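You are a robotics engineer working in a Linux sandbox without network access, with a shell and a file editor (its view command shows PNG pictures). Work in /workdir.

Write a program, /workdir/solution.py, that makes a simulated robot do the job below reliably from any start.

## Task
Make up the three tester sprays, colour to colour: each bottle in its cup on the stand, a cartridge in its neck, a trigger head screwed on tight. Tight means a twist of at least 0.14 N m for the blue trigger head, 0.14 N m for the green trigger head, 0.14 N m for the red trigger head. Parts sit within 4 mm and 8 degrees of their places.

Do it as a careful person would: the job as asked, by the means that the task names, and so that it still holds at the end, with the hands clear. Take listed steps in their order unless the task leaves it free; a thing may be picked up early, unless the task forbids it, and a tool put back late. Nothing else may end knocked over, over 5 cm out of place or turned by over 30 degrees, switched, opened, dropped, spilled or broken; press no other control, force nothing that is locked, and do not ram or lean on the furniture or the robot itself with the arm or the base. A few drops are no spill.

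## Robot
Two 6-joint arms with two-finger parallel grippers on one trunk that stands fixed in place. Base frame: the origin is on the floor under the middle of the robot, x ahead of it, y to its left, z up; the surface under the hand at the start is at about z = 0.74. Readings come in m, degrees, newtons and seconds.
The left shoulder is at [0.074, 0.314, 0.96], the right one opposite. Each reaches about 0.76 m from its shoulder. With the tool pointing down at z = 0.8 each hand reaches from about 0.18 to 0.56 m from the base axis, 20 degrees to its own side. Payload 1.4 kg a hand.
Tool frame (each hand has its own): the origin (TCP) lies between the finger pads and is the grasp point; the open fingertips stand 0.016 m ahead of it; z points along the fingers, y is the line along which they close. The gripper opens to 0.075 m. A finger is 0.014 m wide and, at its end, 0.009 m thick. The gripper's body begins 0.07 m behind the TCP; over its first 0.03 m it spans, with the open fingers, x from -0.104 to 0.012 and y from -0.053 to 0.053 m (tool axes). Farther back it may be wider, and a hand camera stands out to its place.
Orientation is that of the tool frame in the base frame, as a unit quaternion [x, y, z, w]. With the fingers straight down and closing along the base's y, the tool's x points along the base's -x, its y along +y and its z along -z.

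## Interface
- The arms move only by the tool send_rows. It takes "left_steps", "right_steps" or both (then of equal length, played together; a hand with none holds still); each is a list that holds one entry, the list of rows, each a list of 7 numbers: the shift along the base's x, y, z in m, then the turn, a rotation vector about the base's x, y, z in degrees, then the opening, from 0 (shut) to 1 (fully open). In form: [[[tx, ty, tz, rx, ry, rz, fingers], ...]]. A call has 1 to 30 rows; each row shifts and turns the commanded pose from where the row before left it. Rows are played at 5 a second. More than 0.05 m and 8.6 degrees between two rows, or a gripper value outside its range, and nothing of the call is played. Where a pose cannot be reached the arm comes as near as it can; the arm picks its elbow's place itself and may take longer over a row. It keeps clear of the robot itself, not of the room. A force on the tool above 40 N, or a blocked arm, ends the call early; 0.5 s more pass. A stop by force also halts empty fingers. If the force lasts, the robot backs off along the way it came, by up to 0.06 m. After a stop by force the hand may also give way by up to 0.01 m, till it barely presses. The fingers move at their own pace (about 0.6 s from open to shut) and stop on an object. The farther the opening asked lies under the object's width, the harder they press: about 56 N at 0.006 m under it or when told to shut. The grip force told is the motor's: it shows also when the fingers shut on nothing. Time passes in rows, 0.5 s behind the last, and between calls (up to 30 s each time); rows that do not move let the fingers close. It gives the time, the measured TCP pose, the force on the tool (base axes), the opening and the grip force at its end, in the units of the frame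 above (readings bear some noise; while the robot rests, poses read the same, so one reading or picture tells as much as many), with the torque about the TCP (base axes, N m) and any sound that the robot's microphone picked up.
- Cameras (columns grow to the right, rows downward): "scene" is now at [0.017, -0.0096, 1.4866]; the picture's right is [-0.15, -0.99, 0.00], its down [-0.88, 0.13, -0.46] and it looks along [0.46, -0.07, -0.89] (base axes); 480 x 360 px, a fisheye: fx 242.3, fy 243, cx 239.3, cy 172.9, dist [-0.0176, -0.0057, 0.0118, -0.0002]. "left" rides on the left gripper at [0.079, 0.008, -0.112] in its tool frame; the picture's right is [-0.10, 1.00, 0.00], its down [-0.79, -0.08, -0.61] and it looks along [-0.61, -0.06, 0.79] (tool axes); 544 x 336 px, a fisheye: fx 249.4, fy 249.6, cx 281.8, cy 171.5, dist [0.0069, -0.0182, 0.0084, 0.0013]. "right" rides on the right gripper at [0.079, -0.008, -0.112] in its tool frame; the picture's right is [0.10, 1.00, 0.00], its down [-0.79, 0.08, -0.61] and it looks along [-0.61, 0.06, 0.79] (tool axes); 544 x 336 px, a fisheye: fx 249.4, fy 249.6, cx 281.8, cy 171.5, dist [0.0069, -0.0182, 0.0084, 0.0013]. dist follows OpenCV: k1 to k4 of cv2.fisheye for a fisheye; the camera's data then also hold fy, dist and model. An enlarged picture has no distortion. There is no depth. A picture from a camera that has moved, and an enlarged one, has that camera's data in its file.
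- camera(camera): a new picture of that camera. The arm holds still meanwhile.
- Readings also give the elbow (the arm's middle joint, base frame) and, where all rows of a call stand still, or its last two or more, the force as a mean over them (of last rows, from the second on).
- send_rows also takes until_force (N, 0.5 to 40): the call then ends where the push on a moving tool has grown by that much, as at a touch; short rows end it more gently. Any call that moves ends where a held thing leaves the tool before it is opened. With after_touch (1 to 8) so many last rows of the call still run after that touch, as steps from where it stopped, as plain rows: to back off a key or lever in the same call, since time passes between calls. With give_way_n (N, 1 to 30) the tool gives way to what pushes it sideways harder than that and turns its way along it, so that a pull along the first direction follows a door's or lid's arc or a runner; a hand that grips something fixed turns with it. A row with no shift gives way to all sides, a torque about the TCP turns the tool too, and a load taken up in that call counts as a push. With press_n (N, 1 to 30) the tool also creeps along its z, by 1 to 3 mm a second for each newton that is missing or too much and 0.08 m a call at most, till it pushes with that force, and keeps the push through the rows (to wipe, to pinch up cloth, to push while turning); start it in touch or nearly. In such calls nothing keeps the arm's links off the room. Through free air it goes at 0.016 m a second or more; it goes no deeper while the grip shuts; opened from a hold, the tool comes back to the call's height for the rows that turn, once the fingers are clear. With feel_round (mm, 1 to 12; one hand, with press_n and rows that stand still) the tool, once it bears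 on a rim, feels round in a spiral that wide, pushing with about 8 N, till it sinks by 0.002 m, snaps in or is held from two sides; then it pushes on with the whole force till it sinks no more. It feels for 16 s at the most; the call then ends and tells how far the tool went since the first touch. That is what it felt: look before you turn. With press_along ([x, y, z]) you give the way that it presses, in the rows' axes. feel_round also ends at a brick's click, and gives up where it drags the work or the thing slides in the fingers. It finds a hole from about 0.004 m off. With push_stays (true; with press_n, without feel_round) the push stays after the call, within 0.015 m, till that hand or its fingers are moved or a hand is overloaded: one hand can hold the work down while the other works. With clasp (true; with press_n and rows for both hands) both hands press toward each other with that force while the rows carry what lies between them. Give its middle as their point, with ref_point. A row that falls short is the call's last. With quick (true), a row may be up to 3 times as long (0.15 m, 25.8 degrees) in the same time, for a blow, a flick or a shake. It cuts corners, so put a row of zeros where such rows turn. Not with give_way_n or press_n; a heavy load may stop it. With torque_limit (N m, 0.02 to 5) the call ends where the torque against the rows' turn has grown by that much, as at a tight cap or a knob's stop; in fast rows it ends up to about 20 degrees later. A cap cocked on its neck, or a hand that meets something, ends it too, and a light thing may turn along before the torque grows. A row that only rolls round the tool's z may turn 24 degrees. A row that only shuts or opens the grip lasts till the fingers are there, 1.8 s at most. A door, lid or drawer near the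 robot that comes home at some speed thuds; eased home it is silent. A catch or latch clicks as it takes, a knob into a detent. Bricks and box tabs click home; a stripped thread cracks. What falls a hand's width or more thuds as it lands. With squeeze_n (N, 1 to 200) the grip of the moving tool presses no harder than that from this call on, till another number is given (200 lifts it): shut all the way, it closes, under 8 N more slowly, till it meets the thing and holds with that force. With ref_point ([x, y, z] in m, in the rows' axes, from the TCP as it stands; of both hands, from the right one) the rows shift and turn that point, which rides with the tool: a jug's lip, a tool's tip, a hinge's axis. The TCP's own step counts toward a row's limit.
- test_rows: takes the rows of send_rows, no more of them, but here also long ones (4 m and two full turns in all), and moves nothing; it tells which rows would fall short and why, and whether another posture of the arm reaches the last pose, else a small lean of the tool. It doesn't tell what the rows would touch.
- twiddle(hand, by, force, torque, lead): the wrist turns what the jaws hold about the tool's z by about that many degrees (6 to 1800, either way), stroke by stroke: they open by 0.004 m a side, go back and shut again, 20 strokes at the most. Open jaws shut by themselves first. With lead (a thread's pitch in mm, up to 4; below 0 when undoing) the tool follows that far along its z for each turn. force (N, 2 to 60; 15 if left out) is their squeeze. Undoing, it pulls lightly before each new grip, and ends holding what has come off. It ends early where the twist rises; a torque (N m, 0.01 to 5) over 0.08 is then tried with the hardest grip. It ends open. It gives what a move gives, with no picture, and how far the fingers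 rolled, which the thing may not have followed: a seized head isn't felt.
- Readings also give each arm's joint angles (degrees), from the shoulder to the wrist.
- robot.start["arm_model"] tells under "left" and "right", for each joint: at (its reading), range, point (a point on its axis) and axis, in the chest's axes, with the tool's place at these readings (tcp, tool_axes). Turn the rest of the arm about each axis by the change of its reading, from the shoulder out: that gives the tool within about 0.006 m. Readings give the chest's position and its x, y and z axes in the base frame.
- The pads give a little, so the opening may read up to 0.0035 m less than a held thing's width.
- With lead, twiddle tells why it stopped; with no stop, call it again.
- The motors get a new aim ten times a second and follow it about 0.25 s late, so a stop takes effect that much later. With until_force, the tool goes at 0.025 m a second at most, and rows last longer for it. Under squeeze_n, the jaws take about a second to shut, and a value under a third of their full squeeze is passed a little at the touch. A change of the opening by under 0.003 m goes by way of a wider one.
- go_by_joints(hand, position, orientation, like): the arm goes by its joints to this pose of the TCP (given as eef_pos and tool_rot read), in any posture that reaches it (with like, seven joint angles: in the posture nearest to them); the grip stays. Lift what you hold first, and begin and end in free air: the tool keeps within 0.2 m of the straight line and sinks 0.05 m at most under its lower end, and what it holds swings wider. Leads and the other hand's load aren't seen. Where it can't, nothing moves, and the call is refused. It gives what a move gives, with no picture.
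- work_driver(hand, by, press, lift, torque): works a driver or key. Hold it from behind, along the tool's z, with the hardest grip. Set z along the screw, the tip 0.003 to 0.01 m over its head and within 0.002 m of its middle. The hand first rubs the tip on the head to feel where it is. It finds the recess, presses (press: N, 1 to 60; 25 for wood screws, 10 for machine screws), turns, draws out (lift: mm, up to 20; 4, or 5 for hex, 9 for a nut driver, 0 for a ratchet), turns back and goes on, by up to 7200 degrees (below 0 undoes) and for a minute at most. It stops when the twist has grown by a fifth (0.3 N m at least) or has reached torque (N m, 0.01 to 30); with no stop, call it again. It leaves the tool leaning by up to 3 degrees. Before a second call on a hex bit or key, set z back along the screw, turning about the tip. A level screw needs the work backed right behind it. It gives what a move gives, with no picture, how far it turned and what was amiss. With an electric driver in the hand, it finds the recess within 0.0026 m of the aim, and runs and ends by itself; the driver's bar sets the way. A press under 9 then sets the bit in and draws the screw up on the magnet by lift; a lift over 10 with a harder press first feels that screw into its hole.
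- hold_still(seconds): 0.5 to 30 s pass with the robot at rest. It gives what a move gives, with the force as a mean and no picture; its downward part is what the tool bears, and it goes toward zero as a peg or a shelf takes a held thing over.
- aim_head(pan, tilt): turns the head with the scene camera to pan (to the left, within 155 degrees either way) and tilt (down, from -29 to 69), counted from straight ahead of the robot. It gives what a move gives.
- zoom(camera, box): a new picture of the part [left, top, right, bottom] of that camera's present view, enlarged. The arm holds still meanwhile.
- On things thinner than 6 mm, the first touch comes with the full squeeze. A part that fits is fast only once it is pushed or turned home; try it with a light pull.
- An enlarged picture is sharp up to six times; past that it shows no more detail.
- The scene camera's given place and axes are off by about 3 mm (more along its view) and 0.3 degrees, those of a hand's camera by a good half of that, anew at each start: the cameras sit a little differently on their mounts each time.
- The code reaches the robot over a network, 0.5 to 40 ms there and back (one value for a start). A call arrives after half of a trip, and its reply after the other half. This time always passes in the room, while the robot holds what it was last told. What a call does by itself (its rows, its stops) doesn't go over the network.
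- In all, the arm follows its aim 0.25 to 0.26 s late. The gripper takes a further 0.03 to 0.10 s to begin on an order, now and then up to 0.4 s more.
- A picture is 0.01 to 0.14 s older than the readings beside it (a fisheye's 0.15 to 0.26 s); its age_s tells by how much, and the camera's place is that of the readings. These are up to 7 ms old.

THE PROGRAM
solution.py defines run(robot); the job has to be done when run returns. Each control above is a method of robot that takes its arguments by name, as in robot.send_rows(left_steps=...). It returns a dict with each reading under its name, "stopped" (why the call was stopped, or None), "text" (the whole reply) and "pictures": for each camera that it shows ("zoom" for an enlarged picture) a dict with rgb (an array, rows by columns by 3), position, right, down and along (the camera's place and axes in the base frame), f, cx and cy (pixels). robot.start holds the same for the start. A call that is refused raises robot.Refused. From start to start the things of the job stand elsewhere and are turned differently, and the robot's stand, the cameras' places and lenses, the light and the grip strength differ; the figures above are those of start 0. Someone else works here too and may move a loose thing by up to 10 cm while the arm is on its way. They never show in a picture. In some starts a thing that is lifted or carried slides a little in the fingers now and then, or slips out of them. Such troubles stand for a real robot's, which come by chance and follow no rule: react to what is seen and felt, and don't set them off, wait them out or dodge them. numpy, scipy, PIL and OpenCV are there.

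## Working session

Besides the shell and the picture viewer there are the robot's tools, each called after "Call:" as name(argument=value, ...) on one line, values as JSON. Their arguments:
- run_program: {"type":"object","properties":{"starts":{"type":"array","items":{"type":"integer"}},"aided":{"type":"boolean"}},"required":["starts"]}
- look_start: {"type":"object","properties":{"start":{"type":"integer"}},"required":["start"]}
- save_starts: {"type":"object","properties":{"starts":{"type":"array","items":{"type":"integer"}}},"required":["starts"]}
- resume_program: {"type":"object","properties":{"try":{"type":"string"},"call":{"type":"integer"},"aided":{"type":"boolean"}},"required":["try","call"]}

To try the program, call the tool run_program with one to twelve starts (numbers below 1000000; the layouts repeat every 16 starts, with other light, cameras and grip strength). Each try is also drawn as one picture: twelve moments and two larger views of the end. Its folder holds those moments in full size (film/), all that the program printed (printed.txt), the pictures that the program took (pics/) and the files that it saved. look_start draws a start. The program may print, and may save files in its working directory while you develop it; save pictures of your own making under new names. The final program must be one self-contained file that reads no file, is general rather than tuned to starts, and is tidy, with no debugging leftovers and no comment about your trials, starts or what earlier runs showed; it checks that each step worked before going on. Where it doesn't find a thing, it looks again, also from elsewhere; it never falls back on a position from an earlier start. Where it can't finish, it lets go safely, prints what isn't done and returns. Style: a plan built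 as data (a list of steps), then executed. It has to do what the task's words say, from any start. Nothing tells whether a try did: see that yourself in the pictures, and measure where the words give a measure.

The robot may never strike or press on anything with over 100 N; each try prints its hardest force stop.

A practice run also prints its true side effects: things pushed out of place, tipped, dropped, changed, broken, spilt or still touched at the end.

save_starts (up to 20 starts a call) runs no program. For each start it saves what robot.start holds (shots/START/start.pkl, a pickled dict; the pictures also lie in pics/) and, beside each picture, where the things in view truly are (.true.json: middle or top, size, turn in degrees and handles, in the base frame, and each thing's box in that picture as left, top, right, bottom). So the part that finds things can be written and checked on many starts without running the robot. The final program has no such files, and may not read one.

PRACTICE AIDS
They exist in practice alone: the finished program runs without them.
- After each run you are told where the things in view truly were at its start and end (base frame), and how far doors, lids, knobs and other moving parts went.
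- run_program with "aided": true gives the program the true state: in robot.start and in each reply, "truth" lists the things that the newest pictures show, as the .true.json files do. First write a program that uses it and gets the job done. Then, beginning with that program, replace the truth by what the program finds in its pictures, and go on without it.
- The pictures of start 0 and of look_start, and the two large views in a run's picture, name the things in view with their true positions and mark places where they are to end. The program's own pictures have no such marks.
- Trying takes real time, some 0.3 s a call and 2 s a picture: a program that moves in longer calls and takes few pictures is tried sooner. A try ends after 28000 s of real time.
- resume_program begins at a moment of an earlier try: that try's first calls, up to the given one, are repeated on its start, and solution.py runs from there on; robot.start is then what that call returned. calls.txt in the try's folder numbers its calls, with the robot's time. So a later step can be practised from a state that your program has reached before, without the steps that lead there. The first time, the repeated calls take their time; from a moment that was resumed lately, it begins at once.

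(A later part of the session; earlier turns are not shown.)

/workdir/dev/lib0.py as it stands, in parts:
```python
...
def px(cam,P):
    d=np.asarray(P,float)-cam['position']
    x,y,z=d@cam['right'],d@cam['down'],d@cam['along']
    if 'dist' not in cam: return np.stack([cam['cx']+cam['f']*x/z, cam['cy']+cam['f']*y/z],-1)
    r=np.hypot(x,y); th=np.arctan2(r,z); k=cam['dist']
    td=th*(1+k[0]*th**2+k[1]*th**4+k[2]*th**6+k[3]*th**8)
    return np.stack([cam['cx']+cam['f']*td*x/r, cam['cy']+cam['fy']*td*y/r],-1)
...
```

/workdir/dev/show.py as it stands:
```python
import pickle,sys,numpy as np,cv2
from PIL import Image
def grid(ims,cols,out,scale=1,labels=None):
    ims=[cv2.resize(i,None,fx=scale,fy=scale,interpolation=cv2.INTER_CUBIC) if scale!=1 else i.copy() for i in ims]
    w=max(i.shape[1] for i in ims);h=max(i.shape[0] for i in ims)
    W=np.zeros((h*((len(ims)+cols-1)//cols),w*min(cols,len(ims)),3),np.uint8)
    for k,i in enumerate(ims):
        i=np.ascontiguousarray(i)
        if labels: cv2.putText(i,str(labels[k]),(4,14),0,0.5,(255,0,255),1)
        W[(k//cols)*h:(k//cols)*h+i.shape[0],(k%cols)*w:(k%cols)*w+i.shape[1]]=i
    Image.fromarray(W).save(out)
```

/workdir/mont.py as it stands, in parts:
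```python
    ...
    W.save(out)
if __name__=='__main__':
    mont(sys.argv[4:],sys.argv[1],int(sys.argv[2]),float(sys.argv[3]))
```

View /tmp/a.png

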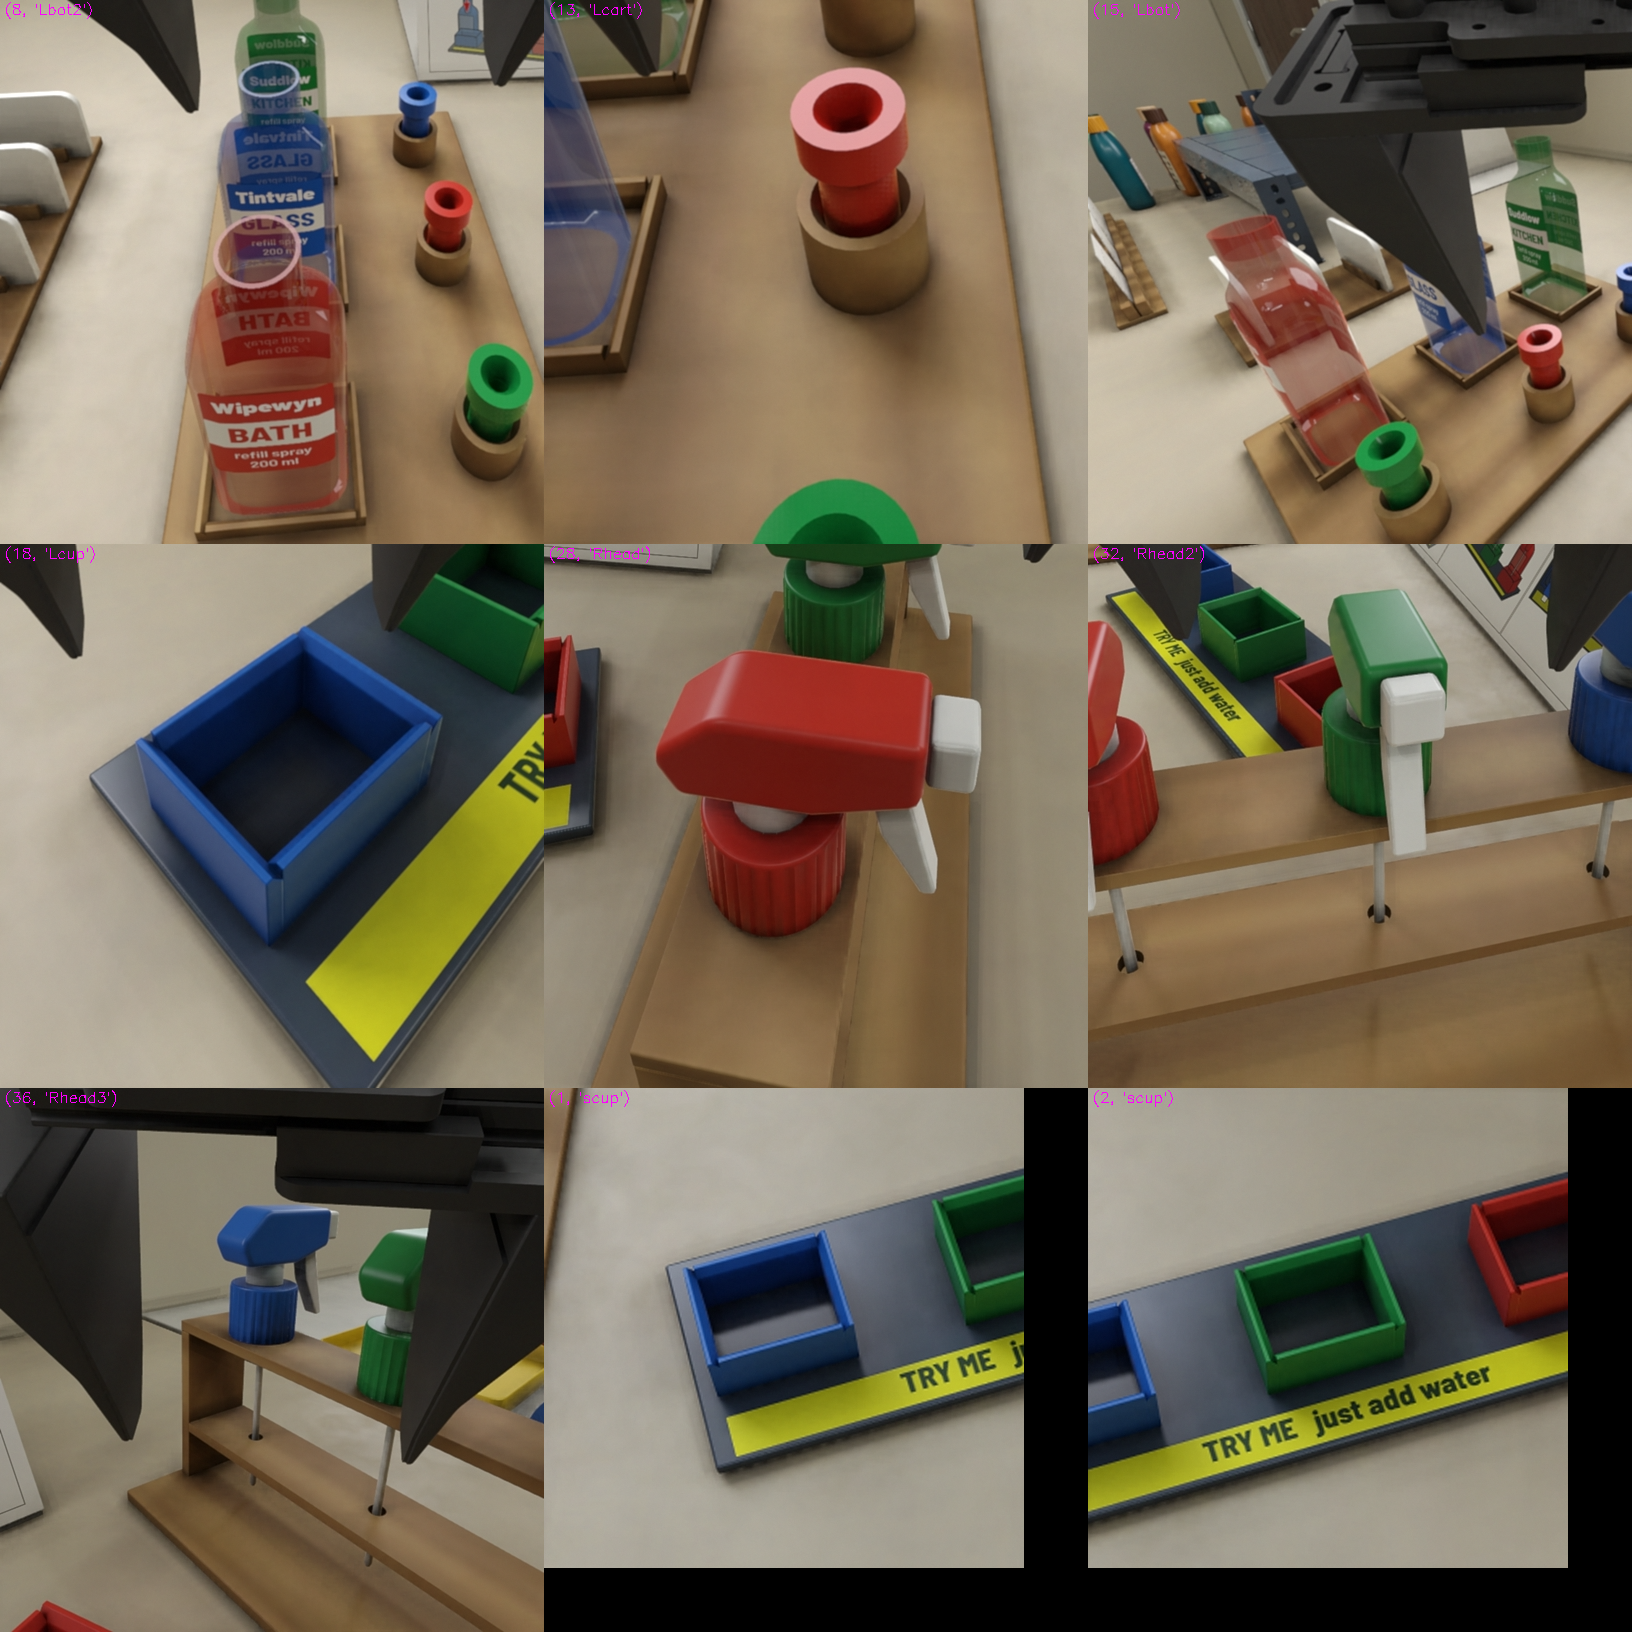

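View /tmp/b.png

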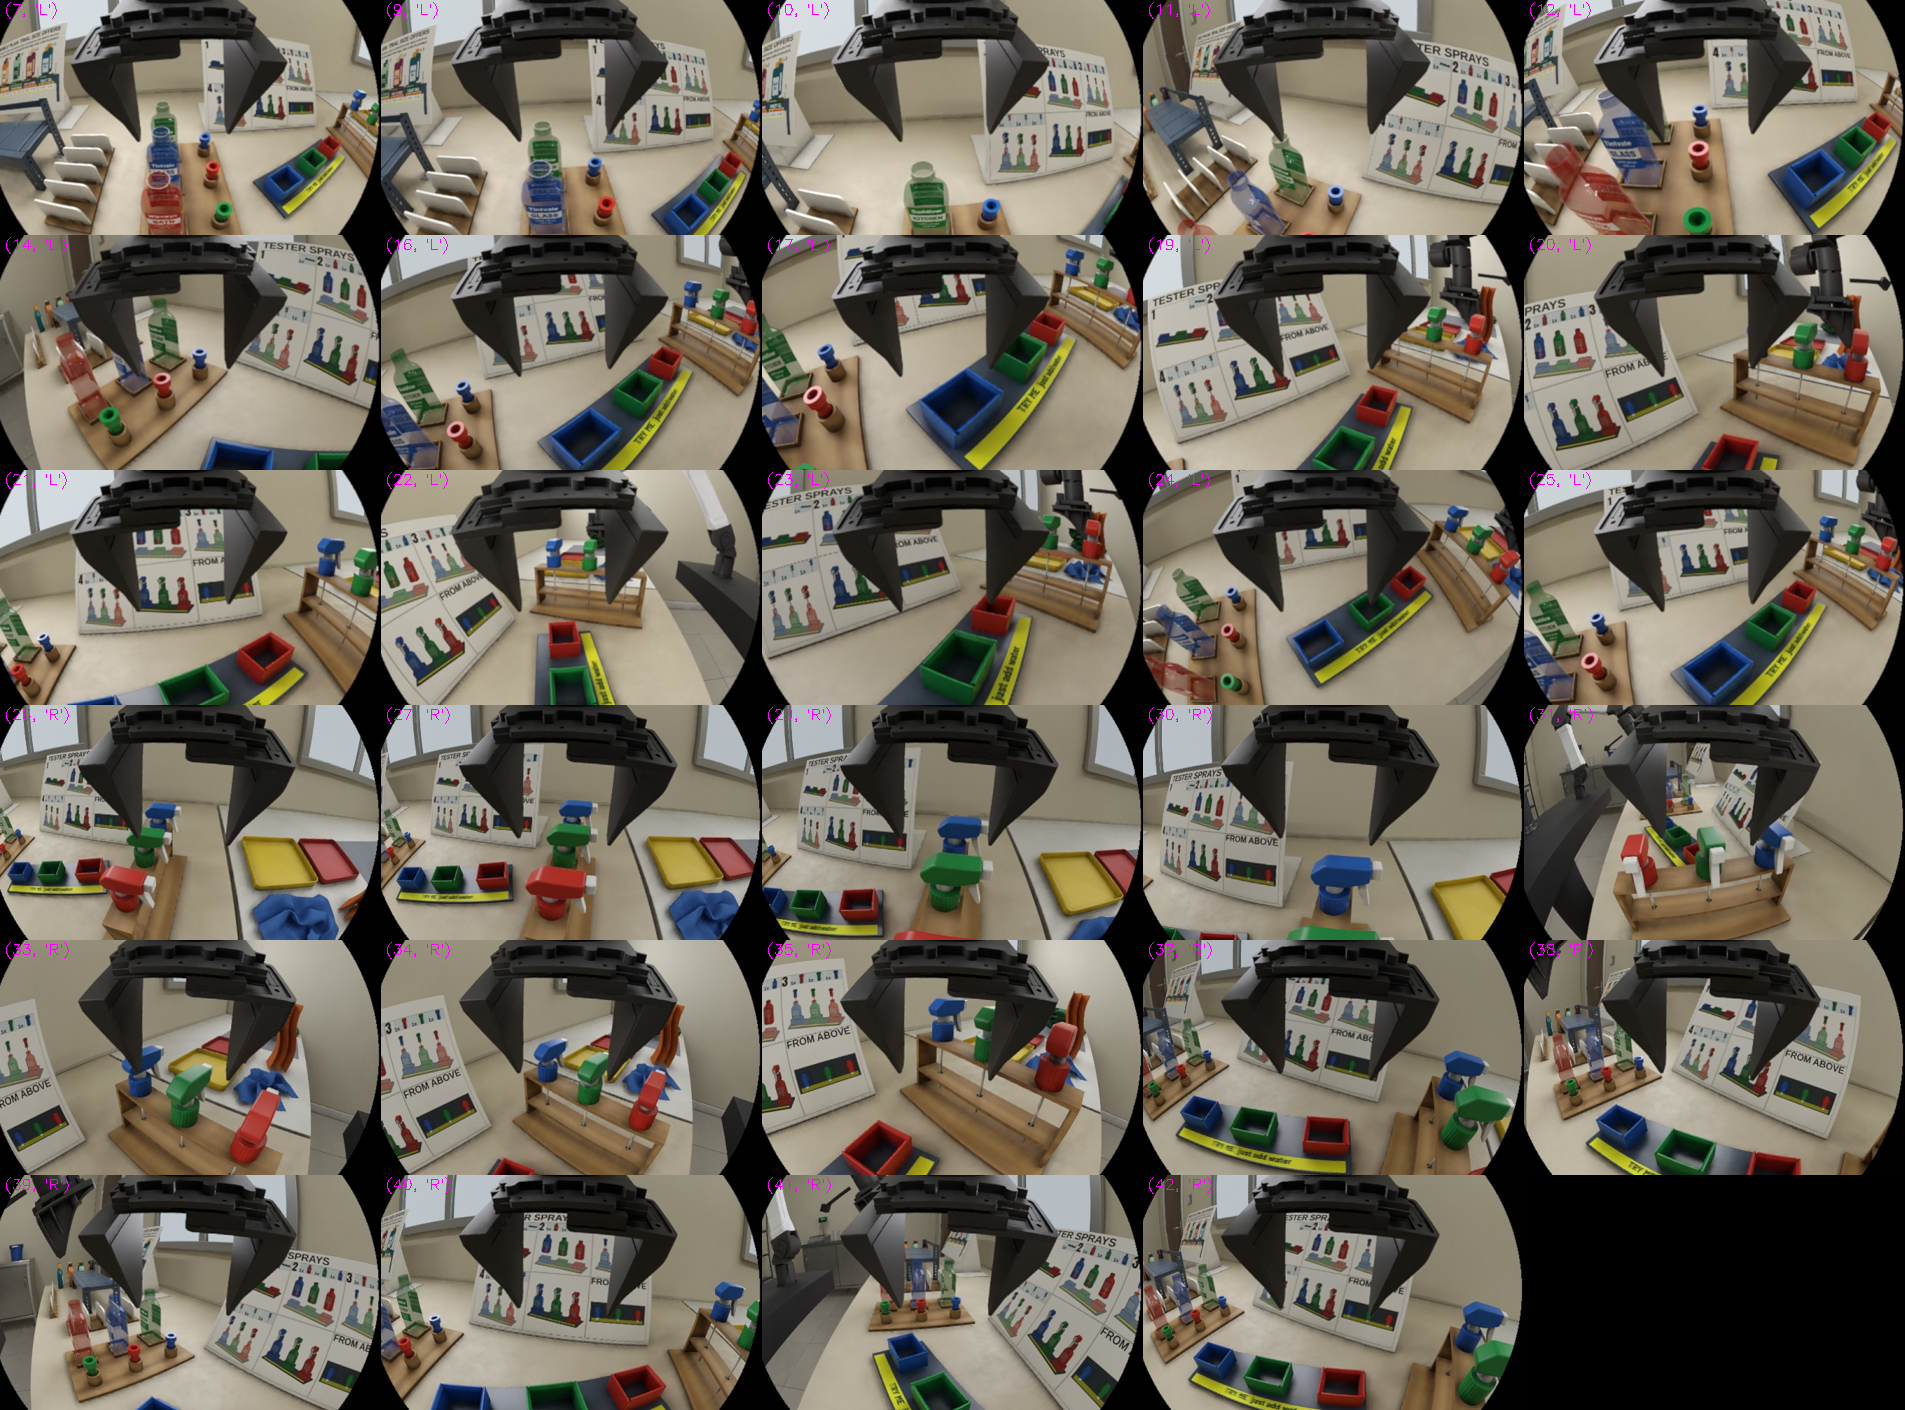

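```bash
cd /workdir/dev; cat > ortho.py <<'E'
from show import *
from lib0 import px
def ortho(pic,c,yaw,z,wx,wy,res=0.00025,step=0.01):
    nx,ny=int(2*wx/res),int(2*wy/res)
    X,Y=np.meshgrid((np.arange(nx)+.5)*res-wx,wy-(np.arange(ny)+.5)*res)
    a=np.radians(yaw)
    P=np.stack([c[0]+X*np.cos(a)-Y*np.sin(a),c[1]+X*np.sin(a)+Y*np.cos(a),X*0+z],-1)
    uv=px(pic,P).astype(np.float32)
    im=cv2.remap(pic['rgb'],uv[...,0],uv[...,1],cv2.INTER_CUBIC)
    im=np.clip(im*1.3,0,255).astype(np.uint8)
    for k in range(-40,41):
        x=int((k*step+wx)/res);y=int((wy-k*step)/res)
        for l in range(-40,41):
            yy=int((wy-l*step)/res)
            if 0<=x<nx and 0<=yy<ny: im[max(yy-1,0):yy+1,max(x-1,0):x+1]=(255,0,255)
        if k%2==0:
            cv2.putText(im,str(k),(x-6,10),0,0.4,(255,255,255),1);cv2.putText(im,str(k),(0,y+4),0,0.4,(255,255,255),1)
    return im
if __name__=='__main__':
    L=pickle.load(open('../runs/005_start4/log.pkl','rb'))
    grid([ortho(L[4][3],[0.442,0.005],-72,z,0.18,0.07) for z in (0.748,0.781)],1,'/tmp/a.png')
    grid([ortho(L[5][3],[0.453,0.316],-90,0.748,0.10,0.16,0.0004),ortho(L[6][3],[0.457,-0.265],-95,0.748,0.10,0.16,0.0004),ortho(L[6][3],[0.457,-0.265],-95,0.852,0.10,0.16,0.0004)],3,'/tmp/b.png')
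E
python3 ortho.py; grep -o '{"name": "bottle board[^}]*}' ../shots/5/pics/*.true.json
```

```text
../shots/5/pics/000_left.true.json:{"name": "bottle board", "centre": [0.46, 0.315, 0.756], "size": [0.17, 0.27, 0.032], "yaw": -90.0, "tilt": 0, "foot_top_z": [0.74, 0.772], "box": [270, 66, 378, 201]}
../shots/5/pics/000_right.true.json:{"name": "bottle board", "centre": [0.46, 0.315, 0.756], "size": [0.17, 0.27, 0.032], "yaw": -90.0, "tilt": 0, "foot_top_z": [0.74, 0.772], "box": [525, 164, 565, 230]}
../shots/5/pics/000_scene.true.json:{"name": "bottle board", "centre": [0.46, 0.315, 0.756], "size": [0.17, 0.27, 0.032], "yaw": -90.0, "tilt": 0, "foot_top_z": [0.74, 0.772], "box": [164, 85, 233, 151]}
```

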